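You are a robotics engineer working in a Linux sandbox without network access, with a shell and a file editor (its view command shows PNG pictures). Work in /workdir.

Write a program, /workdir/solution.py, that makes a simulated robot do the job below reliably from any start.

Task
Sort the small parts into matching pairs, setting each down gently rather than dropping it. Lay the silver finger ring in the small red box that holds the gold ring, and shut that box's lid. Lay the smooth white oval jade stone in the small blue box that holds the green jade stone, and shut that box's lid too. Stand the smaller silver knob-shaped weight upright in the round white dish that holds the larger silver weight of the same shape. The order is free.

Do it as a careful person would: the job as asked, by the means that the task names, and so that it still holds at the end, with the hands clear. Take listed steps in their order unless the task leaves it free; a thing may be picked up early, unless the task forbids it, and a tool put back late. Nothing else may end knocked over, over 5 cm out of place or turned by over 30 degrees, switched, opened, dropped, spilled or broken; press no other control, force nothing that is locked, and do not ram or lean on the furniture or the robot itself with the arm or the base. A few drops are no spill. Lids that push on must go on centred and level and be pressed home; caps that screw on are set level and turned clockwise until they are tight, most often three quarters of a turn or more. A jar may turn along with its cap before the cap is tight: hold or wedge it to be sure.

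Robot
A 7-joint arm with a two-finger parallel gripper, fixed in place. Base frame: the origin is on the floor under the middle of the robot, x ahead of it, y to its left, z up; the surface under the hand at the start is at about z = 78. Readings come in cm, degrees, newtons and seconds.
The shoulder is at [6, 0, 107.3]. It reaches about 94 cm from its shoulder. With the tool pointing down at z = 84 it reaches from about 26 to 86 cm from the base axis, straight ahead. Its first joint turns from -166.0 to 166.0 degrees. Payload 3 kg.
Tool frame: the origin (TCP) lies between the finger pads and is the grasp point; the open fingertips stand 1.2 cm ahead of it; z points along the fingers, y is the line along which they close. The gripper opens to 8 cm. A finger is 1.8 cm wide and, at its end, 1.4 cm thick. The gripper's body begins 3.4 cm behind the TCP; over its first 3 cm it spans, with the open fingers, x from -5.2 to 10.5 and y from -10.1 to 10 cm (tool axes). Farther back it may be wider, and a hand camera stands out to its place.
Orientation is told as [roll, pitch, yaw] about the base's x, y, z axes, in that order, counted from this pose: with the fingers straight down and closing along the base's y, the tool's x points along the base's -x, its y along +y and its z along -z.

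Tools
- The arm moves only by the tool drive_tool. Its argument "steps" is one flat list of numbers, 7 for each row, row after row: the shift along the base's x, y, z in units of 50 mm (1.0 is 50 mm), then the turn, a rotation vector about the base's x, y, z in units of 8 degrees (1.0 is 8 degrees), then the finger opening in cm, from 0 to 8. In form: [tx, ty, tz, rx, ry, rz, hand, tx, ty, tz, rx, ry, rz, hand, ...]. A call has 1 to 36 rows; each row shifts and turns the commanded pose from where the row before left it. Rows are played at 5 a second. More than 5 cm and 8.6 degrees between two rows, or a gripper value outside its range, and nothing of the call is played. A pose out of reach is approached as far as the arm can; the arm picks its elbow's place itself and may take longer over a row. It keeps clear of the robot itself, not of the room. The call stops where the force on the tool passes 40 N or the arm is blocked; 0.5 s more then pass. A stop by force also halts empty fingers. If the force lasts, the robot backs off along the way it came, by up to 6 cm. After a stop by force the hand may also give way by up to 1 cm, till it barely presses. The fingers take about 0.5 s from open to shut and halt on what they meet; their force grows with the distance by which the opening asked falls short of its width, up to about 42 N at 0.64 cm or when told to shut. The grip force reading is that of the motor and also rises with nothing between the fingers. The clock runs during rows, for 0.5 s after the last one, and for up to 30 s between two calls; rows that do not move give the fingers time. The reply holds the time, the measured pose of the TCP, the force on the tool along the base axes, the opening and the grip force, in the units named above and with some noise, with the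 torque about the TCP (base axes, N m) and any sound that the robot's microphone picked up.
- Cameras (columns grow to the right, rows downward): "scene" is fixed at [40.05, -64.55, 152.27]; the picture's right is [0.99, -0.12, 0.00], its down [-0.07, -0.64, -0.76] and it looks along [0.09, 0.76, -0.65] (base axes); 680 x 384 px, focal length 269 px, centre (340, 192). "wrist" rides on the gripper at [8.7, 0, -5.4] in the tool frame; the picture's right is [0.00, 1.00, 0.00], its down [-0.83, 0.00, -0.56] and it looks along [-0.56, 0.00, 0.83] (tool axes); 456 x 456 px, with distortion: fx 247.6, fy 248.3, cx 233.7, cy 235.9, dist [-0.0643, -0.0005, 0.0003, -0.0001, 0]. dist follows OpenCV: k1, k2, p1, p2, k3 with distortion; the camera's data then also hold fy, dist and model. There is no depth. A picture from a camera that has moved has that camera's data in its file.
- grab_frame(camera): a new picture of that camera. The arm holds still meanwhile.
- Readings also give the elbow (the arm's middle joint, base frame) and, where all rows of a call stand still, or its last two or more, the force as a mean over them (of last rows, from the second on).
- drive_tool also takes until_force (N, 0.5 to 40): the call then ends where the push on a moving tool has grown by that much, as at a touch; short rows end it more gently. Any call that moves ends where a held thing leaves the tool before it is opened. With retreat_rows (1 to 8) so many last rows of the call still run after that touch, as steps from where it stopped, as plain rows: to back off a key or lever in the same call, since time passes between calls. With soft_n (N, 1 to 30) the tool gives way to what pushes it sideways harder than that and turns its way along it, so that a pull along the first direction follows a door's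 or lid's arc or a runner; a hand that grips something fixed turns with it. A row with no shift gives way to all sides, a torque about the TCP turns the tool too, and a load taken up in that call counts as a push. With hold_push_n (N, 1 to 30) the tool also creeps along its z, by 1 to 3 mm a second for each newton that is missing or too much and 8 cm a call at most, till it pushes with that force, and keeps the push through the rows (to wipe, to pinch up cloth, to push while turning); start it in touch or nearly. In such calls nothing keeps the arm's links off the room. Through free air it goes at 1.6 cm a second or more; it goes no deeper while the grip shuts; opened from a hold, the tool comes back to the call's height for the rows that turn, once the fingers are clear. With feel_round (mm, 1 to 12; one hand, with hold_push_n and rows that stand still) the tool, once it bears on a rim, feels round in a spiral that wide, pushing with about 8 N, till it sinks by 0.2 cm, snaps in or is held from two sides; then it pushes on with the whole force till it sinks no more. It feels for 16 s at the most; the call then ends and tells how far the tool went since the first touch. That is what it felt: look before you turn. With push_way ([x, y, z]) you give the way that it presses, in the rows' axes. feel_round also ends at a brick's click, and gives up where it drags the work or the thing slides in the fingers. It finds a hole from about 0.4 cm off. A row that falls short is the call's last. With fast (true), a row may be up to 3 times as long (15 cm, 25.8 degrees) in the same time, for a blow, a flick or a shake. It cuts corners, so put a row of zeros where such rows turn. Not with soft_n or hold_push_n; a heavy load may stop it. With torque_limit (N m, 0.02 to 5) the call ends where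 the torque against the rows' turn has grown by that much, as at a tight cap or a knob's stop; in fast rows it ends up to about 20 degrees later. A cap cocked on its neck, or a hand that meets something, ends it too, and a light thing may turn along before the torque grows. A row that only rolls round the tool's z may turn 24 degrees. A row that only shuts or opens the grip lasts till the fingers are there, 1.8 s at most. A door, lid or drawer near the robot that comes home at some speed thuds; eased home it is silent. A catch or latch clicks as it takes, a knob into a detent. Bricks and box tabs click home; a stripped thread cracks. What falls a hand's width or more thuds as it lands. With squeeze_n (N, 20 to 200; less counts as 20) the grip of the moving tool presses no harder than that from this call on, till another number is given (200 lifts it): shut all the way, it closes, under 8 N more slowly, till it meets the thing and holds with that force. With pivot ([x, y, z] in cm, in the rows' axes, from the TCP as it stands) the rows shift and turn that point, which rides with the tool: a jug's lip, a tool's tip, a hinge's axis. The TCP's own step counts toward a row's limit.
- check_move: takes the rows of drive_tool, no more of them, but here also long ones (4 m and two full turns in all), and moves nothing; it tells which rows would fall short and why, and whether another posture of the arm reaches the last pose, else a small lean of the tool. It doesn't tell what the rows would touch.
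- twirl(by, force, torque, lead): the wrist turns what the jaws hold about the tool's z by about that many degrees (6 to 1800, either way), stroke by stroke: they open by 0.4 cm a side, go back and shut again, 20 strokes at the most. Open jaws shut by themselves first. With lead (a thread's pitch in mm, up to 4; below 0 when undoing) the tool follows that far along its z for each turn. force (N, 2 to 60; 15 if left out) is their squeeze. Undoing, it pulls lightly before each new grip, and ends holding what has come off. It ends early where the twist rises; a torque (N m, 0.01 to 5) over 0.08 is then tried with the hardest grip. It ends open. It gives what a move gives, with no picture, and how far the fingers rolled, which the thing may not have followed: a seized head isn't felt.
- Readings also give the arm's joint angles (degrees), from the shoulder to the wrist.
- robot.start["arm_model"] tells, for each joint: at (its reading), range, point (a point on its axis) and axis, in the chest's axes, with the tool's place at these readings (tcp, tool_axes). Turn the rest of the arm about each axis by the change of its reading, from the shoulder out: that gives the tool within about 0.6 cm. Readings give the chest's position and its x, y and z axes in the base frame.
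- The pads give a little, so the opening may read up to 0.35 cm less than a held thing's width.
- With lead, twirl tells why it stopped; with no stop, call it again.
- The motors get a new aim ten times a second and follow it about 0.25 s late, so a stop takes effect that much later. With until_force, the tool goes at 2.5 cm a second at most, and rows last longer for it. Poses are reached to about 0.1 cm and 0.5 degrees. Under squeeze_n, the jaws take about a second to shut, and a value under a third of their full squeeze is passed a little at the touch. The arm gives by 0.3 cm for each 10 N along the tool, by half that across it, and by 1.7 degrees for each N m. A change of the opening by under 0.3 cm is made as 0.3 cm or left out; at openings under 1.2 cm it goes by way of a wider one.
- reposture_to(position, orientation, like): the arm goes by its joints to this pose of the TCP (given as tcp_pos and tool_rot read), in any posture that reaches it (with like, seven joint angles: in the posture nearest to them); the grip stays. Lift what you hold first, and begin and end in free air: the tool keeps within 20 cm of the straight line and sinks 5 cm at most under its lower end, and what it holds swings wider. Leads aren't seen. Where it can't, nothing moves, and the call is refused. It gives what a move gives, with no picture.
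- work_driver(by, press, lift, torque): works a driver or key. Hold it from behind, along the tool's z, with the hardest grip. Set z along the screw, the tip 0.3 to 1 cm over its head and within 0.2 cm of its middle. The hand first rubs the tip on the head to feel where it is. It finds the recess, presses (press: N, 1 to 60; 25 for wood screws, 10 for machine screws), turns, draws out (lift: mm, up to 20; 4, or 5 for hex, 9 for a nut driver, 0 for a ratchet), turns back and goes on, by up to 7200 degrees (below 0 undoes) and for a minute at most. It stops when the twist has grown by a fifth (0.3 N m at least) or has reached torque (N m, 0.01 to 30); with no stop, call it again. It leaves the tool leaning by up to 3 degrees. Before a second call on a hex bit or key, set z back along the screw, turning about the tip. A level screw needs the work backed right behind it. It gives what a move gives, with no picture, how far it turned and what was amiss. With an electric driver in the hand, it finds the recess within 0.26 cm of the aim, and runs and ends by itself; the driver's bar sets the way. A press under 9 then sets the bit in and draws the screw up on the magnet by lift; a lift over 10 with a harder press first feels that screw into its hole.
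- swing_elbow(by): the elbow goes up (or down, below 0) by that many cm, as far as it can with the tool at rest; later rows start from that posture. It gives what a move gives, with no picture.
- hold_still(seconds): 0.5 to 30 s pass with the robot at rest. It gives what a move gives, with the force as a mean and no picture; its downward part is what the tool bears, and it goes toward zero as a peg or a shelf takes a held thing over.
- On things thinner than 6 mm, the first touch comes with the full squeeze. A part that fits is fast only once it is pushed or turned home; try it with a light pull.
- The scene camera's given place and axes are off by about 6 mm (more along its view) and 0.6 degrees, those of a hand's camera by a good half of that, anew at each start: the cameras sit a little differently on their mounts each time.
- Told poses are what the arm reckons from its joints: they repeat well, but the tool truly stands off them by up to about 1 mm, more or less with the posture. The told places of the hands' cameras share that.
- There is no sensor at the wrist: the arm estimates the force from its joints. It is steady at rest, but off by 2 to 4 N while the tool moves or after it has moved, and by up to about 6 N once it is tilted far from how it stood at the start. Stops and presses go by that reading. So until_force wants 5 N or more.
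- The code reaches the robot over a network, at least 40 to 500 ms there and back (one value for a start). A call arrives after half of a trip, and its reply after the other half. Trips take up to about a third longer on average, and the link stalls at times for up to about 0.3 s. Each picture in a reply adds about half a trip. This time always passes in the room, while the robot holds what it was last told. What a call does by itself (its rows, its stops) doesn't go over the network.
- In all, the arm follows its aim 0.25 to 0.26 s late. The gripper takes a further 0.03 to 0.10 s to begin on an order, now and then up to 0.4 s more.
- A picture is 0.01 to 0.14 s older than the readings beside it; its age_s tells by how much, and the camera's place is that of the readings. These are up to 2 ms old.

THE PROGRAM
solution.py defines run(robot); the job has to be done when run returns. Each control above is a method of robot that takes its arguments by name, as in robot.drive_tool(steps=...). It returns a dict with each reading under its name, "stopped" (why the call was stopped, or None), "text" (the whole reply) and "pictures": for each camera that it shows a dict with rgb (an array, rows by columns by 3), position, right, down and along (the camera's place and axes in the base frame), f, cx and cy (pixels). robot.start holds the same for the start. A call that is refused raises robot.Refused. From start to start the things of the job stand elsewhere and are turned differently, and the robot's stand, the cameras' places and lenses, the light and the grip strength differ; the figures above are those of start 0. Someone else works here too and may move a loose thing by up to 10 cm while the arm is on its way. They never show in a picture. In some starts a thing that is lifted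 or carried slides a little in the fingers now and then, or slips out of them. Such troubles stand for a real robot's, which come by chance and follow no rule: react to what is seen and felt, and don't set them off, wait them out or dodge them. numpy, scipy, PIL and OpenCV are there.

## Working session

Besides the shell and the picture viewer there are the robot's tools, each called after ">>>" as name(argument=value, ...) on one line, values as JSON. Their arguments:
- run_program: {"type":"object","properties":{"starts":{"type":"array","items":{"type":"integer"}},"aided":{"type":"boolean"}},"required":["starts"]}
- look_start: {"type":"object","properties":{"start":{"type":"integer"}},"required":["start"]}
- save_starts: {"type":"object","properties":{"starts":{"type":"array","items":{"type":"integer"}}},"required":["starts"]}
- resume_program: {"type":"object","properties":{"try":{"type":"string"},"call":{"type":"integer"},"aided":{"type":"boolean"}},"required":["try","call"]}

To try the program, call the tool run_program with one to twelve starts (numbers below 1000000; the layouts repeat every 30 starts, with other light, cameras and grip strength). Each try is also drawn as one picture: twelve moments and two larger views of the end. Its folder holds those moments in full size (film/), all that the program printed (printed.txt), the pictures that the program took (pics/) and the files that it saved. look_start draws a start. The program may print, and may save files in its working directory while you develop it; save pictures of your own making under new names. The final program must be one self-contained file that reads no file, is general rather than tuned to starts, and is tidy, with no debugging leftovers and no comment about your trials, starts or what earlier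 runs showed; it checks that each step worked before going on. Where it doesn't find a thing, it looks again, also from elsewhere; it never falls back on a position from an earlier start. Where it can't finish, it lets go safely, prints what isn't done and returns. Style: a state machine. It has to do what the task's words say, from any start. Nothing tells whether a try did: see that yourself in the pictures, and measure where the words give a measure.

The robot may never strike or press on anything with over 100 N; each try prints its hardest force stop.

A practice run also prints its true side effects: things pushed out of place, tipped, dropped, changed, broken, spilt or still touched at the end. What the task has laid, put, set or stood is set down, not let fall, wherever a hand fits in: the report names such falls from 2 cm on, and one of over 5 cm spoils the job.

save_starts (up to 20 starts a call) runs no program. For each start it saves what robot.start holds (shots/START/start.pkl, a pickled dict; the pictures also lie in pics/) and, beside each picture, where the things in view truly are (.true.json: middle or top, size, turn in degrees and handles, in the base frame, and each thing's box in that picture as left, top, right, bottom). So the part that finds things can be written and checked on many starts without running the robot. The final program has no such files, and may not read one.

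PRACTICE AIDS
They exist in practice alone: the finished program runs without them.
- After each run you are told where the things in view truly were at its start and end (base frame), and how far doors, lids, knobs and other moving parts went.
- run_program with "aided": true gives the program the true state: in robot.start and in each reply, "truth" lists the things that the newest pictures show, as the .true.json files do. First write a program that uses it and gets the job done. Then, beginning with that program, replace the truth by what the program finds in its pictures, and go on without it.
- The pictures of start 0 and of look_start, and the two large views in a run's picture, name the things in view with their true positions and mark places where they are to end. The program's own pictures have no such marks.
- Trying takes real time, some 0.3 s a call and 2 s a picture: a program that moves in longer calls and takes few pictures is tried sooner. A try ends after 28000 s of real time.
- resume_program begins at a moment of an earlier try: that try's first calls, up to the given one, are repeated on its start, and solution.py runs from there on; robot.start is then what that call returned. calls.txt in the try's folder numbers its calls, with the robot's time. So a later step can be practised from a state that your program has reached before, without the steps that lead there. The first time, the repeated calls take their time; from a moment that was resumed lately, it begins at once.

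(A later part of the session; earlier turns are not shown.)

```bash
cd /workdir && ls && wc -l src/* && cat dev/build.sh && cat src/a_base.py src/b_shapes.py
```

```text
dev
pics
runs
shots
solution.py
src
start0
  109 src/a_base.py
  114 src/b_shapes.py
  244 src/c_vision.py
  132 src/d_arm.py
  183 src/e_scene.py
  173 src/f_plan.py
  342 src/g_job.py
 1297 total
#!/bin/bash
# build.sh [hook]: concatenates src into solution.py; with "hook" the logging wrapper is appended
cd /workdir; cat src/[a-z]_*.py > solution.py
[ "$1" = hook ] && cat dev/hook.py >> solution.py
[ -n "$2" ] && cat "$2" >> solution.py
python -c "import ast;ast.parse(open('solution.py').read())"
"""Pairs the small parts: silver ring to the red box, white jade to the blue box, small weight to the dish.

The wrist camera surveys the bench, every thing is found by fitting its outline to the pictures, and each
grasp, set-down and route is chosen against a height map of what was seen. A state machine (Sorter) does
one pairing after the other and checks each step. Lengths are in cm and angles in degrees.

A thing's pose is (x, y, z of its foot, yaw). A tool pose is (x, y, z, yaw, lean): the hand camera rides
behind the heading `yaw`, and a positive lean swings the fingertips forward along that heading.
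"""
import functools
import itertools
from dataclasses import dataclass, field, replace

import cv2
import numpy as np
from scipy.ndimage import label, maximum_filter, morphological_gradient, white_tophat
from scipy.optimize import least_squares
from scipy.spatial import cKDTree
from scipy.spatial.transform import Rotation

TABLE = 78.0
SHOULDER = np.array([6.0, 0.0, 107.3])
UP = np.array([0.0, 0.0, 1.0])


class Setback(Exception):
    """A step did not work out; the state machine decides how to go on."""


# ---------------------------------------------------------------- geometry

def heading(angle):
    """Level unit vectors (x, y, 0) at the given angles."""
    angle = np.radians(angle)
    return np.stack([np.cos(angle), np.sin(angle), 0 * angle], -1)


def azimuth(point):
    offset = np.asarray(point)[..., :2] - SHOULDER[:2]
    return np.degrees(np.arctan2(offset[..., 1], offset[..., 0]))


def spacing(a, b):
    """Level distance between points."""
    return np.linalg.norm(np.asarray(a)[..., :2] - np.asarray(b)[..., :2], axis=-1)


def wrapped(angle, centre=0.0):
    return (angle - centre + 180) % 360 - 180 + centre


def turn(axis, angle):
    return Rotation.from_euler(axis, angle, degrees=True).as_matrix()


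def tool_axes(yaw, lean):
    return turn("z", yaw) @ turn("y", -lean) @ np.diag([-1.0, 1.0, -1.0])


def placed(points, pose):
    """Points of a thing's own frame in the base frame."""
    return np.asarray(points) @ turn("z", pose[3]).T + pose[:3]


def span(low, high, step):
    """Even steps of at most `step` from low to high, both included."""
    return np.linspace(low, high, int(np.ceil(abs(high - low) / step - 1e-9)) + 1)


def lattice(*axes):
    return np.stack(np.meshgrid(*axes, indexing="ij"), -1).reshape(-1, len(axes))


def block(x, y, z, step=0.1):
    return lattice(span(*x, step), span(*y, step), span(*z, step))


def lathe(*profile, step=0.07):
    """Points on the surface of revolution through the (radius, height) pairs."""
    profile = np.array(profile, float)
    rows = [profile[:1]] + [np.linspace(a, b, 2 + int(np.linalg.norm(b - a) / step))
                            for a, b in zip(profile, profile[1:])]
    return np.vstack([r * heading(span(0, 360, min(15, 57 * step / max(r, step)))) + z * UP
                      for r, z in np.vstack(rows)])


def pebble(length, width, height, step=0.07):
    """Points on an ellipsoid that rests on z = 0."""
    arc = np.radians(span(0, 180, 22.5))
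    return lathe(*zip(np.sin(arc) / 2, (1 - np.cos(arc)) / 2), step=step / length) * [length, width, height]


def fingers(opening, step):
    """Points of the two fingers in the tool frame: a straight tip, then a shank that thickens."""
    tip = block((-0.9, 0.9), (0, 1.4), (-0.7, 1.2), step)
    shank = block((-1.0, 1.0), (0, 1), (-3.4, -0.7), step / 2.7)
    shank[:, 1] *= np.interp(shank[:, 2], (-3.4, -0.7), (2.7, 1.4))
    finger = np.vstack([tip, shank]) + [0, opening / 2, 0]
    return [finger, finger * [1, -1, 1]]


HAND_BODY = np.vstack([
    block((-2.8, 2.8), (-10.2, 10.2), (-4.6, -3.4), 0.4),
    block((-3.3, 3.3), (-10.2, 10.2), (-10.0, -4.6), 0.4),
    block((-5.35, 7.0), (-3.0, 3.0), (-10.0, -4.5), 0.4),
    block((6.8, 11.5), (-2.0, 2.0), (-9.0, -4.4), 0.4),
    block((-6.0, 6.0), (-6.0, 6.0), (-30.0, -10.0), 0.5)])


# ---------------------------------------------------------------- the things

def ramp(value, zero, one):
    return np.clip((value - zero) / (one - zero), 0, 1)


# Paints: how well (0 to 1) a pixel's log red, green and blue, relative to the bench, fit a material.
PAINTS = {
    "red": lambda r, g, b: ramp(r - np.maximum(g, b), 0.15, 0.3),
    "blue": lambda r, g, b: ramp(b - np.maximum(r, g), 0.05, 0.15) * ramp(r, -0.3, -0.6),
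    "green": lambda r, g, b: ramp(g - np.maximum(r, b), 0.03, 0.12),
    "gold": lambda r, g, b: ramp(g - b, 0.0, 0.2),
    "silver": lambda r, g, b: ramp(np.ptp([r, g, b], axis=0), 0.32, 0.17) * ramp(g, -1.7, -1.1),
    "polished": lambda r, g, b: PAINTS["silver"](r, g, b) * ramp(morphological_gradient(g, 9), 0.35, 0.7),
    "white": lambda r, g, b: ramp(np.abs(g - r - 0.03) + np.abs(g - b) / 3, 0.12, 0.07) * ramp(g, -0.6, -0.2),
    "sapphire": lambda r, g, b: ramp(b - np.maximum(r, g), 0.1, 0.28),
    "bench": lambda r, g, b: ramp(np.ptp([r, g, b], axis=0), 0.32, 0.17) * ramp(g, -1.2, -0.8),
    "pale": lambda r, g, b: ramp(np.ptp([r, g, b], axis=0), 0.32, 0.17) * ramp(g, -0.9, -0.25),
    "ridge": lambda r, g, b: ramp(white_tophat(g, 9), 0.0, 0.15),
    "tint": lambda r, g, b: g - 0.7 * r - 0.3 * b,
    "black": lambda r, g, b: ramp(np.max([r, g, b], axis=0), -1.0, -1.4),
    "any": lambda r, g, b: ramp(g, -9.0, -8.0),
}

FLOOR = 0.4                                # thickness of the floors of boxes, dish and tray
HINGE = np.array([0.0, 3.6, 2.7])          # in a box's frame; the lid opens toward +y
LID_TOP = 1.2                              # the shut lid's top above the hinge
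LID_OPEN = 105
TRAY_HALF = np.array([12.0, 5.5])
COARSE = 99.0                              # a step that leaves only the corners of a solid


@dataclass(eq=False)
class Shape:
    """One way a thing can look."""
    surface: np.ndarray      # dense points, for collisions
    solids: list             # (points of a convex solid, its paint, how far out that shows), the uppermost first
    radius: float            # of the roughly round blot that it makes ...
    level: float             # ... at this height
    paint: str = None        # of that blot, if its colour alone gives it away
    ground: str = "bench"    # the paint all around it
    tint: float = 0          # by how much it is greener than that
    period: float = 0        # it looks the same after this turn; 0 if it is round
    least: float = 0.2       # the lowest outline score that counts as a find
    tilt: float = 0          # of a box's lid, or of a weight that has fallen over
    grip_level: float = 0    # height at which the pads take it
    grip_turns: list = ()    # (the tool's yaw against the thing's, what that costs)
    widths: tuple = ()       # the jaws' opening lies between these when they hold it


def box_shape(paint, angle):
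    def lid(step):
        parts = block((-2, 2), (-8.6, -7.1), (0.55, 0.95), step), block((-3.5, 3.5), (-7.1, -0.1), (0, 1.1), step)
        return [part @ turn("x", -angle).T + HINGE for part in parts]

    base = block((-3.5, 3.5), (-3.5, 3.5), (2.6, 2.6), 0.07)
    base[np.linalg.norm(np.maximum(np.abs(base[:, :2]) - 2.7, 0), axis=1) < 0.49, 2] = FLOOR
    mouth = block((-3.15, 3.15), (-3.15, 3.15), (2.55, 2.55), COARSE)
    solids = lid(COARSE) + [mouth, block((-3.44, 3.44), (-3.44, 3.44), (0.1, 2.55), COARSE)]
    return Shape(np.vstack([base, *lid(0.1)]), [(solid, paint, 0.8) for solid in solids],
                 radius=3.9, level=2.0, paint=paint, ground="any", period=360, least=0.22, tilt=angle)


def ring_shape(band_paint, gem_paint):
    gem = pebble(0.75, 0.75, 0.8) + [0, -1.22, 0]
    solids = [(lathe((0.88, 0.52)), None, 0.4), (lathe((1.11, 0.52)), band_paint, 0.9), (gem, gem_paint, 0.5)]
    return Shape(np.vstack([lathe((0.9, 0.6), (1.1, 0.6), (1.1, 0)), gem]), solids,
                 radius=1.1, level=0.4, period=360, least=0.21, grip_level=0.4, widths=(1.6, 2.8),
                 grip_turns=[(end + off, 0.03 * abs(off)) for end in (90, 270) for off in range(-24, 25, 8)])


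def jade_shape(size, paint, tint):
    return Shape(pebble(*size), [(pebble(*size, step=0.4), paint, 0.7)], radius=(size[0] + size[1]) / 4,
                 level=size[2] / 2, ground="pale", tint=tint, period=180, least=0.43, grip_level=size[2] / 2,
                 grip_turns=[(end + off, 0.04 * abs(off)) for end in (0, 180) for off in range(-30, 31, 5)],
                 widths=(1.3, 3.3))


def tray_shape():
    def rim(inset, step):
        x, y = TRAY_HALF - inset
        points = block((-x, x), (-y, y), (1.2, 1.2), step)
        return points[np.isclose(np.abs(points[:, :2]), [x, y]).any(1)]

    solids = [(rim(0.3, 1), "any", 1), (rim(0.15, 1), "ridge", 1), (rim(0, 1), "any", 1)]
    return Shape(np.vstack([rim(0, 0.1), rim(0.15, 0.1), rim(0.3, 0.1)]), solids,
                 radius=2.0, level=1.2, ground="any", period=180, least=0.18)


def weight_shape(scale):
    top, knob, body = [(0.58, 3.22)], [(0.73, 3.12), (0.73, 2.9)], [(0.89, 2.2), (0.89, 0)]
    solids = [(lathe(*part, step=COARSE) * scale, "silver" if part is body else "polished", 0.8)
              for part in (top, knob, body[:1], body)]
    return Shape(lathe((0, 3.2), *top, *knob, *body) * scale, solids, radius=0.8 * scale, level=2.6 * scale,
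                 grip_level=1.8, widths=(1.1, 2.2), grip_turns=[(angle, 0) for angle in range(0, 360, 10)])


def dish_shape():
    inner, outer, foot = (4.3, 4.1), (4.6, 4.1), (3.9, 0)
    solids = [(lathe(*part, step=COARSE), "silver", 0.6) for part in ([inner], [outer], [outer, foot])]
    return Shape(lathe((0, FLOOR), (3.55, FLOOR), inner, outer), solids, radius=4.5, level=4.1, least=0.32, ground="any")


@dataclass(eq=False)
class Thing:
    name: str
    shapes: list                # the ways it can look, the expected one first
    pose: np.ndarray = None     # None while it is not found
    shape: Shape = None

    def points(self):
        return placed(self.shape.surface, self.pose)
```

```bash
cd /workdir && cat src/c_vision.py src/d_arm.py
```

```text
# ---------------------------------------------------------------- vision

CAMERA_SEAT = np.array([8.66, 0.0, -5.41])
CAMERA_AXES = np.array([[0, 1, 0], [-0.827, 0, -0.562], [-0.562, 0, 0.827]]).T
OPEN_PADS = np.array([[0.12, -4.45, 0.16], [0.12, 4.45, 0.16]])   # middles of the pads with the jaws wide open
TINT_BANDS = np.array([0.05, 0.12, 0.2, 0.3])                     # either side of an outline, in radii


class View:
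    """A wrist picture. `mount` is the shared correction (shift, rotation vector) of the camera's seat."""

    def __init__(self, picture, opening, mount, load=None):
        self.rgb, self.mount = picture["rgb"], mount
        self.told_origin = np.array(picture["position"], float)
        axes = np.array([picture["right"], picture["down"], picture["along"]], float).T
        self.told_axes = Rotation.from_matrix(axes).as_matrix()
        self.focal = np.array([picture["f"], picture.get("fy", picture["f"])])
        self.centre = np.array([picture["cx"], picture["cy"]])
        self.distortion = np.array(picture.get("dist", [0.0] * 5), float)
        self.apply_mount()
        self.clear = self._beside_hand(opening, load)
        self.smooth = cv2.GaussianBlur(self.rgb.astype(np.float32), (0, 0), 0.9)
        self.smooth /= np.percentile(self.smooth[self.clear], 70, axis=0)
        self.layers = {}

    def apply_mount(self):
        self.origin = self.told_origin + self.told_axes @ self.mount[:3]
        self.axes = self.told_axes @ Rotation.from_rotvec(self.mount[3:]).as_matrix()

    def _beside_hand(self, opening, load):
        """Mask of the pixels that the hand does not cover."""
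        covered = np.zeros(self.rgb.shape[:2], np.uint8)
        tip = block((-1.2, 1.2), (-0.3, 1.9), (-0.9, 1.7), COARSE)
        root = block((-1.4, 1.6), (-0.3, 3.2), (-3.4, -3.4), COARSE)
        finger = np.vstack([tip, root]) + [0, opening / 2, 0]
        for solid in [finger, finger * [1, -1, 1]] + ([] if load is None else [1.2 * load]):
            corners = self.project_hand(solid, self.mount).astype(np.int32)
            cv2.fillConvexPoly(covered, cv2.convexHull(corners), 1)
        covered[int(0.91 * len(covered)):] = 1
        return covered == 0

    def _pixels(self, local):
        flat = local[..., :2] / np.maximum(local[..., 2:], 1e-3)
        r2 = np.minimum((flat ** 2).sum(-1, keepdims=True), 3.5)
        k1, k2 = self.distortion[:2]
        return (flat * (1 + r2 * (k1 + r2 * k2)) * self.focal + self.centre)

    def project(self, points):
        return self._pixels((points - self.origin) @ self.axes).astype(np.float32)

    def project_hand(self, points, mount):
        """Pixels of points given in the tool frame."""
        return self._pixels(((points - CAMERA_SEAT) @ CAMERA_AXES - mount[:3])
                            @ Rotation.from_rotvec(mount[3:]).as_matrix())

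    def sights(self, pixels):
        """Unit rays through the pixels, in the camera's axes."""
        matrix = np.array([[self.focal[0], 0, self.centre[0]], [0, self.focal[1], self.centre[1]], [0, 0, 1]])
        flat = cv2.undistortPointsIter(np.asarray(pixels, float).reshape(-1, 1, 2), matrix, self.distortion,
                                       None, None, (cv2.TERM_CRITERIA_COUNT, 20, 0)).reshape(-1, 2)
        rays = np.column_stack([flat, np.ones(len(flat))])
        return rays / np.linalg.norm(rays, axis=1, keepdims=True)

    def paint(self, name):
        if name not in self.layers:
            tones = np.log(self.smooth + 0.05).transpose(2, 0, 1)
            self.layers[name] = np.where(self.clear, PAINTS[name](*tones), np.nan).astype(np.float32)
        return self.layers[name]

    def edges(self, blur):
        """Per pixel (cos, sin) of twice the gradient's angle, of length near 1 on the crest of an edge."""
        blur = round(blur)
        if blur not in self.layers:
            gx, gy = (cv2.Sobel(self.smooth, cv2.CV_32F, dx, 1 - dx) / 8 for dx in (1, 0))
            xx, yy, xy = (gx * gx).mean(2), (gy * gy).mean(2), (gx * gy).mean(2)
            slope = np.sqrt(xx + yy) + 1e-6
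            crest = cv2.dilate(slope, np.ones((3, 3))) * cv2.dilate(slope, np.ones((13, 13)))
            faint = 0.02 * (self.smooth.mean(2) + 0.15)
            layer = np.dstack([xx - yy, 2 * xy]) / (slope * np.sqrt(crest + faint ** 2))[..., None]
            if blur:
                layer = cv2.GaussianBlur(layer, (0, 0), blur) * np.float32(np.hypot(1, blur / 2))
            layer[~self.clear] = np.nan
            self.layers[blur] = layer
        return self.layers[blur]

    def shows(self, point, radius=0.0):
        """Whether the level disc round the point is in the picture and clear of the hand."""
        marks = point + radius * np.vstack([np.zeros(3), heading(np.arange(0, 360, 45))])
        return bool(np.isfinite(sample(self.paint("any"), self.project(marks[None]))).all())


def sample(layer, pixels):
    """The layer's values at a table of pixels; NaN outside the picture."""
    return cv2.remap(layer, pixels.astype(np.float32), None, cv2.INTER_LINEAR, borderValue=(np.nan,) * 3)


def pad_pixels(views):
    """Middles of the two black finger pads, which stay sharp in the mean of many pictures."""
    grey, middles = np.mean([view.smooth.mean(2) for view in views], axis=0), []
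    for u, v in views[0].project_hand(OPEN_PADS, np.zeros(6)).astype(int):
        patch = grey[v - 50:v + 50, u - 50:u + 50]
        dark = patch < 0.55 * np.percentile(patch, 10) + 0.45 * np.percentile(patch, 65)
        dark = cv2.morphologyEx(dark.astype(np.uint8), cv2.MORPH_OPEN, np.ones((5, 5)))
        _, labels, _, centroids = cv2.connectedComponentsWithStats(dark)
        middles.append(centroids[np.bincount(labels[40:60, 40:60].ravel(), minlength=2)[1:].argmax() + 1] + [u - 50, v - 50])
    return np.array(middles)


def feature_pairs(views):
    """For features seen in two pictures: the pictures' indices (n, 2) and the rays to them (n, 2, 3)."""
    sift, features, pairs, rays = cv2.SIFT_create(contrastThreshold=0.015), {}, [], []
    for index, view in enumerate(views):
        grey = np.clip(170 * view.smooth.mean(2), 0, 255).astype(np.uint8)
        keys, codes = sift.detectAndCompute(grey, cv2.erode(view.clear.astype(np.uint8), np.ones((15, 15))))
        if len(keys) > 2:
            features[index] = view.sights([np.subtract(key.pt, 0.25) for key in keys]), codes
    for i, j in itertools.combinations(features, 2):
        if 3 < np.linalg.norm(views[i].origin - views[j].origin) < 45:
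            for best, second in cv2.BFMatcher().knnMatch(features[i][1], features[j][1], k=2):
                if best.distance < 0.75 * second.distance:
                    pairs.append((i, j))
                    rays.append((features[i][0][best.queryIdx], features[j][0][best.trainIdx]))
    return np.reshape(pairs, (-1, 2)).astype(int), np.reshape(rays, (-1, 2, 3))


def calibrate(views, mount):
    """Corrects `mount` so that the pads show where they are and the rays to each feature meet."""
    pads, (pairs, rays) = pad_pixels(views), feature_pairs(views)
    axes = np.array([view.told_axes for view in views])[pairs]
    origins = np.array([view.told_origin for view in views])[pairs]
    doubt = np.array([0.3, 0.3, 0.4, 0.006, 0.006, 0.006])

    def residuals(guess, scale):
        world = np.einsum("nkij,nkj->nki", axes, rays @ Rotation.from_rotvec(guess[3:]).as_matrix().T)
        ends = origins + axes @ guess[:3]
        normals = np.cross((ends[:, 1] - ends[:, 0])[:, None], world)
        miss = views[0].focal[0] * (normals[:, 0] * world[:, 1]).sum(1) / np.linalg.norm(normals, axis=(1, 2))
        return np.concatenate([0.3 * miss / np.hypot(1, miss / scale), guess / doubt,
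                               4 * (views[0].project_hand(OPEN_PADS, guess) - pads).ravel()])

    for scale in (3.0, 1.0):
        mount[:] = least_squares(residuals, mount, x_scale=doubt, args=(scale,)).x
    for view in views:
        view.apply_mount()


def alignment(view, pixels, along, blur):
    """From -1 to 1: whether edges at the pixels run in the directions `along`."""
    twice = 2 * np.arctan2(along[..., 1], along[..., 0])
    found = sample(view.edges(blur), pixels)
    return -found[..., 0] * np.cos(twice) - found[..., 1] * np.sin(twice)


def rim_marks(pixels):
    """The pixels' convex hull, evenly spread points on it and its direction at these."""
    hull = cv2.convexHull(pixels)[:, 0]
    loop = np.vstack([hull, hull[:1]])
    length = np.concatenate([[0], np.cumsum(np.linalg.norm(np.diff(loop, axis=0), axis=1))])
    marks = (np.arange(32)[:, None] + [0.3, 0.7]) / 32 * length[-1]
    ends = np.stack([np.interp(marks, length, loop[:, 0]), np.interp(marks, length, loop[:, 1])], -1)
    return hull, ends.mean(1), ends[:, 1] - ends[:, 0]


def outline_scores(shape, view, pose, shifts, blur):
    """How well the picture shows the shape's outline and paints at `pose` moved by each of `shifts`."""
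    middle = pose[:3] + shape.level * UP
    offsets = (view.project(middle + shifts) - view.project(middle))[:, None]
    blur *= view.focal[0] / np.linalg.norm(middle - view.origin)

    def around(paint, points, centre, *scales):
        return sample(view.paint(paint), np.vstack([centre + scale * (points - centre) for scale in scales]) + offsets)

    hulls, edges, paints = [], [], []
    for solid, paint, scale in shape.solids:
        hull, points, along = rim_marks(view.project(placed(solid, pose)))
        free = [all(cv2.pointPolygonTest(other, tuple(point), True) < -0.5 for other in hulls) for point in points]
        hulls.append(hull)
        if any(free):
            edges.append(alignment(view, points[free] + offsets, along[free], blur))
            inside = around(paint or shape.ground, points[free], points.mean(0), scale)
            paints.append(np.nan_to_num(inside, nan=0.85).mean(1))
    edges = np.hstack(edges)
    outline = np.nansum(edges, axis=1) / np.where(np.isfinite(edges), 1.0, 0.3).sum(1)
    points = rim_marks(np.vstack(hulls))[1]
    if shape.tint:
        inner, outer = (around("tint", points, points.mean(0), *(1 + side * TINT_BANDS)) for side in (-1, 1))
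        greener = np.nan_to_num(inner - outer).reshape(len(shifts), len(TINT_BANDS), -1).mean(1)
        outline = np.tanh(greener / shape.tint).mean(1) * (0.45 + 0.9 * outline)
    ground = np.nan_to_num(around(shape.ground, points, points.mean(0), 1.35), nan=0.7).mean(1)
    return outline * (0.15 + 0.85 * np.min(paints, axis=0)) * (0.1 + 0.9 * ground ** 2)


def fit(shape, views, pose, slack, yaw_slack=180, free_height=False):
    """The best (score, pose) of the shape within about `slack` of `pose`."""
    step = min(max(0.12 * shape.radius, slack / 12), 0.5)
    yaw_step = 15 if shape.period else 0
    half = min(yaw_slack, shape.period / 2)
    sideways, turns, score = span(-slack, slack, step), span(-half, half, 15), 0.0
    for stage in range(5):
        sight = np.mean([(pose[:3] - view.origin) / (pose[2] - view.origin[2]) for view in views], axis=0)
        heights = step * np.arange(-4, 5, 2) if free_height and stage else [0]
        shifts = lattice(sideways, sideways, heights) @ np.array([[1, 0, 0], [0, 1, 0], sight])
        scores = np.array([np.mean([outline_scores(shape, view, pose + [0, 0, 0, angle], shifts, 0.6 * step)
                                    for view in views], axis=0) for angle in turns])
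        i, j = np.unravel_index(np.argmax(scores), scores.shape)
        pose, score = pose + [*shifts[j], turns[i]], scores[i, j]
        step, yaw_step = step / 2, yaw_step / 2
        sideways, turns = step * np.arange(-3, 4), np.unique(yaw_step * np.arange(-1, 2))
    return score, pose


def blots(shape, view, foot, allowed, most):
    """Up to `most` places where the picture shows a round outline, or a patch of paint, of the shape's size."""
    cell = min(shape.radius / 4, 0.4)
    ticks = np.arange(-28, 28, cell)
    below = view.origin + 10 * view.axes[:, 2] * [1, 1, 0]
    grid = lattice(below[0] + ticks, below[1] + ticks, [foot + shape.level]).reshape(len(ticks), -1, 3)
    ways = heading(np.arange(0, 360, 18))
    if shape.paint:
        patch = np.nan_to_num(sample(view.paint(shape.paint), view.project(grid)))
        strength = cv2.GaussianBlur(patch, (0, 0), 0.6 * shape.radius / cell)
    else:
        middles, strength = view.project(grid), 0.0
        per_cm = [view.project(grid + axis) - middles for axis in np.eye(3)[:2]]
        for x, y, _ in ways:
            rim = view.project(grid + shape.radius * np.array([x, y, 0]))
            strength += np.nan_to_num(alignment(view, rim, x * per_cm[1] - y * per_cm[0], 2)) / len(ways)
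    peaks = (strength == maximum_filter(strength, int(2 * shape.radius / cell))) & (strength > 0.15)
    spots = grid[peaks][np.argsort(-strength[peaks])] - shape.level * UP
    return list(spots[allowed(spots)][:most])


def search(shape, views, foot, allowed, most=14):
    """All fits of the shape at the blots in the pictures, as (score, pose), the best first."""
    tried, finds = [], []
    for spot in (spot for view in views for spot in blots(shape, view, foot, allowed, most)):
        seeing = sorted((view for view in views if view.shows(spot + shape.level * UP, min(shape.radius, 1.5))),
                        key=lambda view: spacing(view.origin, spot))
        if seeing and all(spacing(spot, other) > 0.6 * shape.radius for other in tried):
            tried.append(spot)
            finds.append(fit(shape, seeing[:3], np.append(spot, 0), shape.radius if shape.paint else 0.8 * shape.radius))
    return sorted(finds, key=lambda find: -find[0])


# ---------------------------------------------------------------- the arm

SQUEEZE = 20


def wrist_reach(poses):
    """Distance from the shoulder to the wrist's centre at the tool poses."""
    poses = np.atleast_2d(poses)
    lean = np.radians(poses[:, 4:])
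    along = heading(poses[:, 3]) * np.sin(lean) - UP * np.cos(lean)
    back = SHOULDER - (poses[:, :3] - 20.7 * along)
    axial = (back * along).sum(1)
    return np.hypot(axial, np.linalg.norm(back - axial[:, None] * along, axis=1) - 8.8)


def strain(poses):
    """Cost of the arm's posture at the tool poses; infinite where it cannot take them."""
    poses = np.atleast_2d(poses)
    reach, twist = wrist_reach(poses), np.abs(poses[:, 3] - azimuth(poses) - 48)
    possible = (reach < 71.4) & (twist < 182) & (spacing(poses, SHOULDER) > 25)
    return np.where(possible, 1.5 * np.maximum(reach - 70.4, 0) + 0.06 * np.maximum(twist - 150, 0), np.inf)


def tool_pose(position, yaw, lean=0.0):
    """A tool pose with the yaw counted the way the wrist can turn to it."""
    return np.array([*position[:3], wrapped(yaw, azimuth(position) + 48), lean])


def raised(pose, height):
    return np.array([*pose[:2], height, *pose[3:]])


def between(a, b, shift, angle):
    """The poses after a on the way to b, at most `shift` and `angle` apart."""
    count = max(1, np.linalg.norm((b - a)[:3]) / shift, np.linalg.norm((b - a)[3:]) / angle)
    return np.linspace(a, b, int(np.ceil(count)) + 1)[1:]


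class Arm:
    def __init__(self, robot):
        self.robot, self.reading = robot, robot.start
        self.mount = np.zeros(6)
        self.opening = 8.0          # as last commanded
        self.load = None            # points of the held part in the tool frame
        self.clicks = 0
        self._adopt_reading()

    def _adopt_reading(self):
        """Takes the measured pose as the one that the next rows start from."""
        position = self.reading["tcp_pos"]
        self.axes = turn("xyz", self.reading["tool_rot"]) @ tool_axes(0, 0)
        yaw = np.degrees(np.arctan2(-self.axes[0, 1], self.axes[1, 1]))
        yaw = wrapped(yaw, azimuth(position) - self.reading["joint angles"][6])
        self.pose = np.array([*position, yaw, np.degrees(np.arcsin(self.axes[:, 2] @ heading(yaw)))])

    @property
    def width(self):
        return self.reading["gripper_width"]

    def _call(self, control, **arguments):
        try:
            self.reading = control(**arguments)
        except self.robot.Refused as refusal:
            raise Setback(f"the robot refused: {refusal}") from refusal
        self.clicks += "click" in self.reading["text"]

    def _play(self, poses, **options):
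        """Drives through the poses; False if the robot stopped before the last."""
        for first in range(0, len(poses), 36):
            rows, position, axes = [], self.pose[:3], self.axes
            for pose in poses[first:first + 36]:
                spin = Rotation.from_matrix(tool_axes(*pose[3:]) @ axes.T).as_rotvec(degrees=True)
                rows += [*(pose[:3] - position) / 5, *spin / 8, self.opening]
                position, axes = pose[:3], tool_axes(*pose[3:])
            self._call(self.robot.drive_tool, steps=[float(value) for value in rows], squeeze_n=SQUEEZE, **options)
            self._adopt_reading()
            if self.reading["stopped"] or np.linalg.norm(position - self.pose[:3]) > 0.6:
                return False
            self.pose += 0.6 * (pose - self.pose)       # each move ends a little off at random
            self.axes = tool_axes(*self.pose[3:])
        return True

    def _through(self, goals, pace, angle=7.0):
        ends = [self.pose, *goals]
        return np.vstack([between(a, b, pace, angle) for a, b in zip(ends, ends[1:])])

    def move(self, *goals, pace=3.0):
        """Moves through the goals, `pace` cm a row."""
        if not self._play(self._through(goals, pace)):
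            raise Setback(self.reading["stopped"] or "the arm fell short of its goal")

    def feel(self, *goals, force=6, pace=0.3):
        """Moves through the goals until the tool meets something; True if it did."""
        return not self._play(self._through(goals, pace), until_force=force)

    def rise(self, height):
        """Goes straight up, after a touch too."""
        if self.pose[2] < height - 2:
            self._play(self._through([raised(self.pose, self.pose[2] + 2)], 0.7))
            if np.linalg.norm(self.pose[:3] - self.reading["tcp_pos"]) > 0.2:
                self._adopt_reading()
        if self.pose[2] < height:
            self.move(raised(self.pose, height), pace=2.0)

    def grip(self, opening):
        if opening != self.opening:
            self.opening = float(np.clip(opening, 0, 8))
            self._play([self.pose] * 2)

    def reposture(self, goal):
        """Goes to a nearby goal in free air: by the joints, which keeps the elbow up, or else straight."""
        like = np.array(self.reading["joint angles"])
        like[::2] = azimuth(goal), 0, 0, azimuth(goal) - goal[3]
        try:
            self._call(self.robot.reposture_to, position=goal[:3].tolist(), like=like.tolist(),
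                       orientation=[0.0, -float(goal[4]), float(wrapped(goal[3]))])
            self._adopt_reading()
        except Setback:
            self.move(goal)

    def cruise(self, *goals):
        """Makes a long move in legs, undoing the sideways drift of the elbow, which would shorten the reach."""
        for goal in self._through(goals, 22, 90):
            self.move(goal, pace=3.0 if self.load is None else 2.0)
            if abs(self.reading["joint angles"][2]) > 22 and abs(goal[3] - azimuth(goal) - 48) < 145:
                self._call(self.robot.swing_elbow, by=15)

    def look(self):
        picture = self.robot.grab_frame(camera="wrist")["pictures"]["wrist"]
        return View(picture, self.width, self.mount, self.load)
```

```bash
cd /workdir && cat src/e_scene.py src/f_plan.py
```

```text
# ---------------------------------------------------------------- the scene

NEAR = 16       # a thing that has been moved is searched for this far around


def bench_edge(views):
    """The bench's front edge as a pose: its point nearest to the shoulder, x along it and y into the bench."""
    distances, along = np.arange(15, 65, 0.5), np.arange(-45, 46, 3.0)
    line = lattice(along, distances, [0]).reshape(len(along), -1, 3)
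    foot, best = np.array([*SHOULDER[:2], TABLE]), (-np.inf, None)
    shades = [np.where(view.clear, np.log(view.smooth.mean(2) + 0.05), np.nan) for view in views]
    for yaw in np.arange(-180, 180):
        points = placed(line, [*foot, yaw])
        shade = np.vstack([sample(layer, view.project(points)) for view, layer in zip(views, shades)])
        rises = np.nansum(np.tanh(shade[:, 2:] - shade[:, :-2]), axis=0)
        if rises.max() > best[0]:
            best = rises.max(), np.array([*foot + distances[rises.argmax() + 1] * heading(yaw + 90), yaw])
    return best[1]


def stereo_points(views):
    """Points in space from a row of equally turned pictures, each checked against both its neighbours."""
    matcher = cv2.StereoSGBM_create(0, 192, 5, P1=200, P2=1600, disp12MaxDiff=1, uniquenessRatio=10,
                                    speckleWindowSize=60, speckleRange=2, mode=cv2.STEREO_SGBM_MODE_HH)
    focal, (rows, columns) = views[0].focal[0], views[0].clear.shape
    right = views[-1].origin - views[0].origin
    right *= np.sign(right @ views[0].axes[:, 0]) / np.linalg.norm(right)
    down = np.cross(views[0].axes[:, 2], right)
    v, u = np.indices((rows, columns))[..., None]
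    rays = ((u - columns / 2) * right + (v - rows / 2) * down) / focal + np.cross(right, down)
    pixels = [view.project(view.origin + rays) for view in views]
    greys = [np.clip(200 * np.sqrt(np.nan_to_num(sample(view.smooth, uv)).mean(2)), 0, 255).astype(np.uint8)
             for view, uv in zip(views, pixels)]

    def nearness(i, j):
        base = (views[j].origin - views[i].origin) @ right
        flip = 1 if base > 0 else -1
        pair = [np.pad(greys[k][:, ::flip], ((0, 0), (192, 0))) for k in (i, j)]
        return matcher.compute(*pair)[:, 192:][:, ::flip] / 16 / abs(base)

    points = [np.empty((0, 3))]
    for i in range(1, len(views) - 1):
        a, b = nearness(i, i - 1), nearness(i, i + 1)
        textured = cv2.blur(np.abs(cv2.Sobel(greys[i], cv2.CV_32F, 1, 0)), (3, 3)) > 20
        good = (a > 2) & (np.abs(a - b) < 0.2) & textured & np.isfinite(sample(views[i].paint("any"), pixels[i]))
        points.append(views[i].origin + rays[good] * (2 * focal / (a + b)[good])[:, None])
    return np.vstack(points)


def black_points(views, edge):
    """Points of the large bodies on the bench that are black from everywhere, and so too dark for stereo."""
    size = 161, 40, 19
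    points = placed(lattice(*map(np.arange, size)) + [-80, 0, 4], edge).reshape(size[0], -1, 3)
    black = np.array([sample(view.paint("black"), view.project(points)) for view in views])
    bodies, _ = label((((black > 0.5).sum(0) >= 2) & ~(black < 0.5).any(0)).reshape(size))
    solid = np.isin(bodies, [body for body in np.unique(bodies[..., 0]) if body and (bodies == body).sum() > 150])
    core = cv2.erode(solid.any(2).astype(np.uint8), disk(4)) > 0
    solid[core] = True
    return points.reshape(*size, 3)[solid]


def disk(radius):
    size = 2 * round(radius) + 1
    return cv2.getStructuringElement(cv2.MORPH_ELLIPSE, (size, size))


@dataclass(eq=False)
class Pairing:
    """One part of the job: `part` goes into `holder`, beside its `mate`."""
    part: Thing
    holder: Thing
    mate: Thing
    has_lid: bool = True
    inside: bool = False
    shut: bool = False
    setbacks: int = 0

    @property
    def done(self):
        return self.inside and (self.shut or not self.has_lid)


class Scene:
    """What is known of the bench."""

    def __init__(self):
        def box(name, paint):
            return Thing(name, [box_shape(paint, angle) for angle in (LID_OPEN, 0, 80, 55, 25)])

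        self.pairings = [
            Pairing(Thing("white jade", [jade_shape((3.2, 1.9, 1.1), "white", 0.02)]),
                    box("blue box", "blue"), Thing("green jade", [jade_shape((3.0, 2.2, 1.0), "green", 0.15)])),
            Pairing(Thing("silver ring", [ring_shape("silver", "sapphire")]),
                    box("red box", "red"), Thing("gold ring", [ring_shape("gold", "green")])),
            Pairing(Thing("small weight", [weight_shape(1.0)]),
                    Thing("white dish", [dish_shape()]), Thing("large weight", [weight_shape(1.24)]), has_lid=False)]
        self.holders = [pairing.holder for pairing in self.pairings]
        self.parts = [pairing.part for pairing in self.pairings]
        self.tray = Thing("tray", [tray_shape()])
        self.things = self.holders + self.parts + [pairing.mate for pairing in self.pairings] + [self.tray]
        self.edge = None
        self.fixtures = np.empty((0, 3))

    def on_bench(self, points):
        """Points in the frame of the bench's edge."""
        return (np.asarray(points)[..., :3] - self.edge[:3]) @ turn("z", self.edge[3])

    def points(self):
        return np.vstack([self.fixtures] + [thing.points() for thing in self.things if thing.pose is not None])

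    def note_fixtures(self, views):
        """Keeps everything tall that is not one of the holders."""
        points = np.vstack([stereo_points(views), black_points(views, self.edge)])
        keep = (points[:, 2] > TABLE + 2) & (self.on_bench(points)[:, 1] > 0) & (spacing(points, SHOULDER) < 110)
        for holder in self.holders:
            if holder.pose is not None:
                keep &= cKDTree(holder.points()).query(points, distance_upper_bound=3)[0] > 2.5
        self.fixtures = points[keep]
        self.fixtures[self.fixtures[:, 2] > TABLE + 17, 2] = TABLE + 50     # their tops were out of sight

    def ground(self, point):
        """Height of what a part at the point lies on."""
        tray = self.tray.pose
        on_tray = tray is not None and (np.abs((point[:3] - tray[:3]) @ turn("z", tray[3]))[:2] < TRAY_HALF).all()
        return TABLE + FLOOR * on_tray

    def _may_lie(self, thing, spots):
        fine = (self.on_bench(spots)[:, 1] > -1) & (spacing(spots, SHOULDER) < 93)
        for other in self.holders + self.parts:
            if other is not thing and other.pose is not None:
                fine &= spacing(spots, other.pose) > other.shape.radius
        return fine

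    def sightings(self, thing, views, shapes, near=None):
        """Where the thing seems to be, anywhere or close to a point: (merit, pose, shape), the best first."""
        def allowed(spots):
            return self._may_lie(thing, spots) & (True if near is None else spacing(spots, near) < NEAR)

        finds = [(score / shape.least, pose, shape) for shape in shapes
                 for score, pose in search(shape, views, TABLE + 0.2 * (thing in self.parts), allowed)]
        return sorted((find for find in finds if allowed(find[1][None])[0]), key=lambda find: -find[0])

    def _accept(self, thing, finds):
        merit, pose, shape = max(finds, key=lambda find: find[0], default=(0, None, None))
        if merit >= 1:
            thing.pose, thing.shape = pose, shape
        return merit >= 1

    def find(self, thing, views, near=None, shapes=None):
        """Searches the pictures for the thing, as it last looked unless `shapes` are given."""
        if not self._accept(thing, self.sightings(thing, views, shapes or [thing.shape or thing.shapes[0]], near)):
            return False
        if thing.shape.tint:
            self.find_tray(thing, views)
        if thing in self.parts:
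            thing.pose[2] = self.ground(thing.pose)
            self.refit(thing, views)
        return True

    def refit(self, thing, views, shapes=None):
        """Fits the thing anew about where it was."""
        fits = [(*fit(shape, views, thing.pose, 1.2, 30), shape) for shape in shapes or [thing.shape]]
        return self._accept(thing, [(score / shape.least, pose, shape) for score, pose, shape in fits])

    def still_there(self, thing, view):
        score, pose = fit(thing.shape, [view], thing.pose, 1.0, 0)
        return score > 0.6 * thing.shape.least and spacing(pose, thing.pose) < 0.75

    def find_tray(self, stone, views):
        """Searches for a tray under the stone."""
        shape, middle = self.tray.shapes[0], np.array([*stone.pose[:2], TABLE, self.edge[3]])
        starts = placed(lattice(span(-9, 9, 3), span(-3, 3, 3), [0]), middle)
        fits = [fit(shape, views, np.append(start, middle[3]), 1.5, 0) for start in starts]
        self._accept(self.tray, [(score / shape.least, pose, shape) for score, pose in fits])

    def find_inside(self, thing, holder, view):
        """Searches the holder's floor for the thing."""
        shape = thing.shapes[0]
        shape = replace(shape, ground=holder.shape.paint or "any", least=0.18, tint=shape.tint * (thing not in self.parts))
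        score, pose = fit(shape, [view], holder.pose + [0, 0, FLOOR, 0], 2.3)
        return self._accept(thing, [(score / shape.least, pose, shape)])


# ---------------------------------------------------------------- planning

# Clearances that are tried, and what it costs to go without each.
FINGER_MARGINS, FINGER_COSTS = np.array([0.1, 0.2, 0.3, 0.5, 0.8]), np.array([np.inf, 3, 1.5, 0.7, 0.3])
BODY_MARGINS, BODY_COSTS = np.array([0.8, 1.6, 2.8, 5.2]), np.array([np.inf, 4, 1.5, 0.5])
CRUISE = TABLE + 15          # the tool's height on its way, clear of the open lids
CLOSE_LOOK = 5.0             # the last picture is taken this far above a goal
TIP_GAP = 0.13               # between the fingertips and the ground in a grasp
LEANS = (0, 5, 10, 15, 20, 25, -10, -20, -30, -40)


class Relief:
    """Height maps of a cloud of points, one for each margin by which it is grown sideways."""

    def __init__(self, points, cell, margins):
        self.cell, self.corner = cell, points[:, :2].min(0) - margins[-1] - 1
        cells = np.round((points[:, :2] - self.corner) / cell).astype(int)
        top = np.full(cells.max(0) + int((margins[-1] + 1) / cell), TABLE, np.float32)
        np.maximum.at(top, tuple(cells.T), points[:, 2].astype(np.float32))
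        self.maps = np.stack([cv2.dilate(top, disk(margin / cell)) for margin in margins], -1)

    def lowest(self, underside, positions, yaw):
        """Per position and margin, the lowest tool height at which `underside` stays above the map."""
        spots = np.asarray(positions)[:, None, :2] + (underside @ turn("z", yaw).T)[:, :2]
        cells = np.clip(np.round((spots - self.corner) / self.cell).astype(int), 0, np.array(self.maps.shape[:2]) - 1)
        return (self.maps[cells[..., 0], cells[..., 1]] - underside[:, 2:].astype(np.float32)).max(1)


def underside(points, lean, cell):
    """The lowest of the tool-frame points in each cell of the ground, with the tool at yaw 0."""
    points = points @ tool_axes(0, lean).T
    cells = np.floor(points[:, :2] / cell).astype(int) @ [1, 1000]
    order = np.lexsort((points[:, 2] - 0.01 * np.abs(points[:, :2]).sum(1), cells))
    return points[order[np.unique(cells[order], return_index=True)[1]]]


@functools.lru_cache(maxsize=None)
def body_underside(lean):
    return underside(HAND_BODY, lean, 1.0)


@functools.lru_cache(maxsize=None)
def finger_underside(lean, opening):
    return underside(np.vstack(fingers(opening, 0.15)), lean, 0.25)


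def tip_depth(lean):
    """How far the fingertips' lowest edge lies below the TCP."""
    return 1.2 * np.cos(np.radians(lean)) + 0.9 * abs(np.sin(np.radians(lean)))


@dataclass(order=True)
class Plan:
    cost: float
    pose: np.ndarray = field(compare=False)
    opening: float = field(compare=False, default=0.0)


class Planner:
    """Chooses tool poses and routes among the given obstacle points, for a tool that is now at `start`."""

    def __init__(self, points, start):
        points = np.vstack([points, [*start[:2], TABLE]])
        self.start = start
        self.fine, self.coarse = Relief(points, 0.1, FINGER_MARGINS), Relief(points, 0.4, BODY_MARGINS)

    def hand_cost(self, poses):
        """Cost of the posture and of the hand's body being close to things, for equally turned poses."""
        lowest = self.coarse.lowest(body_underside(round(poses[0, 4])), poses, poses[0, 3])
        tight = poses[:, 2:3] < lowest + 0.8 * np.minimum(BODY_MARGINS, 2)
        effort = 0.003 * abs(poses[0, 3] - self.start[3]) + 0.05 * abs(poses[0, 4])
        return strain(poses) + np.where(tight, BODY_COSTS, 0).sum(1) + effort

    def finger_cost(self, poses, opening):
        lowest = self.fine.lowest(finger_underside(round(poses[0, 4]), round(opening, 1)), poses, poses[0, 3])
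        return np.where(poses[:, 2:3] < lowest, FINGER_COSTS, 0).sum(1)

    def grasp(self, part, lean):
        """The best grasp of the part at this lean."""
        best, shape = Plan(np.inf, None), part.shape
        sin, cos = np.sin(np.radians(lean)), np.cos(np.radians(lean))
        ahead, aside = lattice([0, -0.3, 0.3], [0, -0.15, 0.15]).T
        # How far toward the fingertips the part lies, given that these must stay above the ground.
        depth = np.maximum(0.55, (ahead * sin + TIP_GAP + tip_depth(lean) - shape.grip_level) / cos)
        offsets = np.column_stack([ahead * cos + depth * sin, aside, ahead * sin - depth * cos])
        off_centre = 1.5 * np.abs(ahead) + 2 * np.abs(aside) + 12 * np.maximum(depth - 1.02, 0)
        for angle, awkwardness in shape.grip_turns:
            base = tool_pose(part.pose[:3] + shape.grip_level * UP, part.pose[3] + angle, lean)
            poses = base - np.pad(offsets @ turn("z", base[3]).T, ((0, 0), (0, 2)))
            costs = awkwardness + off_centre + self.hand_cost(poses)
            width = 2 * np.abs(shape.surface @ heading(angle + 90)).max()
            for spare in (0.5, 0.7, 1.1, 1.8) if costs.min() < best.cost else ():
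                total = costs + self.finger_cost(poses, width + spare)
                best = min(best, Plan(total.min(), poses[total.argmin()], round(width + spare, 1)))
        return best

    def release(self, holder, load, lean, level):
        """The best pose for letting go of `load` in the holder; `level` asks that it stands on the floor."""
        best, width = Plan(np.inf, None), np.ptp(load[:, 1])
        part, hand = underside(load, lean, 0.25), finger_underside(lean, round(width + 0.45, 1))
        resting = holder.pose[2] + FLOOR - part[:, 2].min()
        ticks = np.arange(-2.4, 2.41, 0.15)
        spots = placed(lattice(ticks, ticks, [0]), holder.pose)
        for angle in np.arange(0, 360, 7.5):
            poses = np.tile(tool_pose(raised(holder.pose, resting), holder.pose[3] + angle, lean), (len(spots), 1))
            poses[:, :2] = spots[:, :2] - (part.mean(0) @ turn("z", poses[0, 3]).T)[:2]
            if self.hand_cost(poses[::61] + [0, 0, 1.2, 0, 0]).min() >= best.cost:
                continue
            alone = self.fine.lowest(part, poses, poses[0, 3])
            fits = alone[:, 0] < resting + (0.05 if level else 1.0)
            if not fits.any():
                continue
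            poses, alone = poses[fits], alone[fits]
            heights = np.maximum(alone, self.fine.lowest(hand, poses, poses[0, 3]))
            drops = heights - resting
            costs = np.append(np.cumsum(FINGER_COSTS[:0:-1])[::-1], 0) + 3 * drops + 2 * (alone[:, :1] - resting)
            costs[drops > (0.05 if level else 1.25)] = np.inf
            poses[:, 2] = heights[np.arange(len(poses)), costs.argmin(1)] + 0.15
            total = costs.min(1) + self.hand_cost(poses) + 0.05 * spacing(poses, holder.pose)
            best = min(best, Plan(total.min(), poses[total.argmin()]))
        return best

    def lid_push(self, box):
        """The best pose for the shut fingers to start pushing the box's lid from."""
        best = Plan(np.inf, None)
        for angle, lean in itertools.product(range(0, 360, 15), (0, 10, 20, -10, -20)):
            path = lid_path(box, tool_pose(box.pose, box.pose[3] + angle, lean))
            facing = 1 - np.sin(np.radians(angle))
            cost = self.hand_cost(path[:1])[0] + self.finger_cost(path[:1], 0)[0] + strain(path).max() + 0.6 * facing
            best = min(best, Plan(cost + (self.hand_cost(path).max() > 1e9) * 5, path[0]))
        return best

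    def vantage(self, point, used):
        """A pose for looking down on the point, with the camera away from the places `used` before."""
        best = Plan(np.inf, None)
        for yaw, lean, offset in itertools.product(range(0, 360, 15), (0, -15, 15), (3, 7, 12, 18)):
            camera = raised(point, CRUISE)[:3] - offset * heading(yaw)
            pose = tool_pose(raised(camera - tool_axes(yaw, lean) @ CAMERA_SEAT, CRUISE), yaw, lean)
            stale = sum(max(0, 9 - spacing(camera, other)) for other in used)
            best = min(best, Plan(self.hand_cost(pose[None])[0] + 0.15 * offset + stale, pose))
        return best

    def route(self, goal):
        """The poses to go through from the start to the goal, both at about cruising height."""
        start, best = self.start, (np.inf, None)
        middle = (start + goal) / 2
        inward = np.append(heading(azimuth(middle)), [0, 0])
        spots = [start, goal] + [end - pull * inward for end in (start, middle, goal) for pull in (8, 18)]
        routes = [[goal]] + [[np.append(spot[:3], start[3:]), np.append(spot[:3], goal[3:]), goal] for spot in spots]
        for stops in routes:
            ends = [start, *stops]
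            poses = np.vstack([between(a, b, 3, 12) for a, b in zip(ends, ends[1:])])
            lowest = np.vstack([self.coarse.lowest(body_underside(5 * round(pose[4] / 5)), [pose], pose[3])
                                for pose in poses])
            tight = np.where(poses[:, 2:3] < lowest + 0.6, np.minimum(BODY_COSTS, 100), 0).sum(1)
            cost = tight.max() + 0.2 * tight.sum() + strain(poses).max() + 0.05 * len(poses)
            best = min(best, (cost, stops), key=lambda option: option[0])
        if best[0] > 100:
            raise Setback("there is no free way")
        return best[1]


def lid_path(box, tool):
    """Poses, turned like `tool`, that lead the shut fingertips along the arc of the lid's back."""
    corners = block((-0.9, 0.9), (-1.4, 1.4), (1.2, 1.2), COARSE) @ tool_axes(tool[3] - box.pose[3], tool[4]).T
    leading = corners[np.argmin(corners[:, 1] + corners[:, 2])] * [0, 1, 1]
    arc = [turn("x", -angle) @ [0, -6.0, LID_TOP] + HINGE for angle in span(min(box.shape.tilt, 90), 4, 5)]
    behind = turn("x", -box.shape.tilt) @ [0, -8.6, 0.95] + HINGE
    start = [0, behind[1] + 0.9, arc[0][2]] if box.shape.tilt > 75 else arc[0] + UP
    positions = placed(np.array([start, *arc]) - leading, box.pose)
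    return np.column_stack([positions, np.tile(tool[3:], (len(positions), 1))])
```

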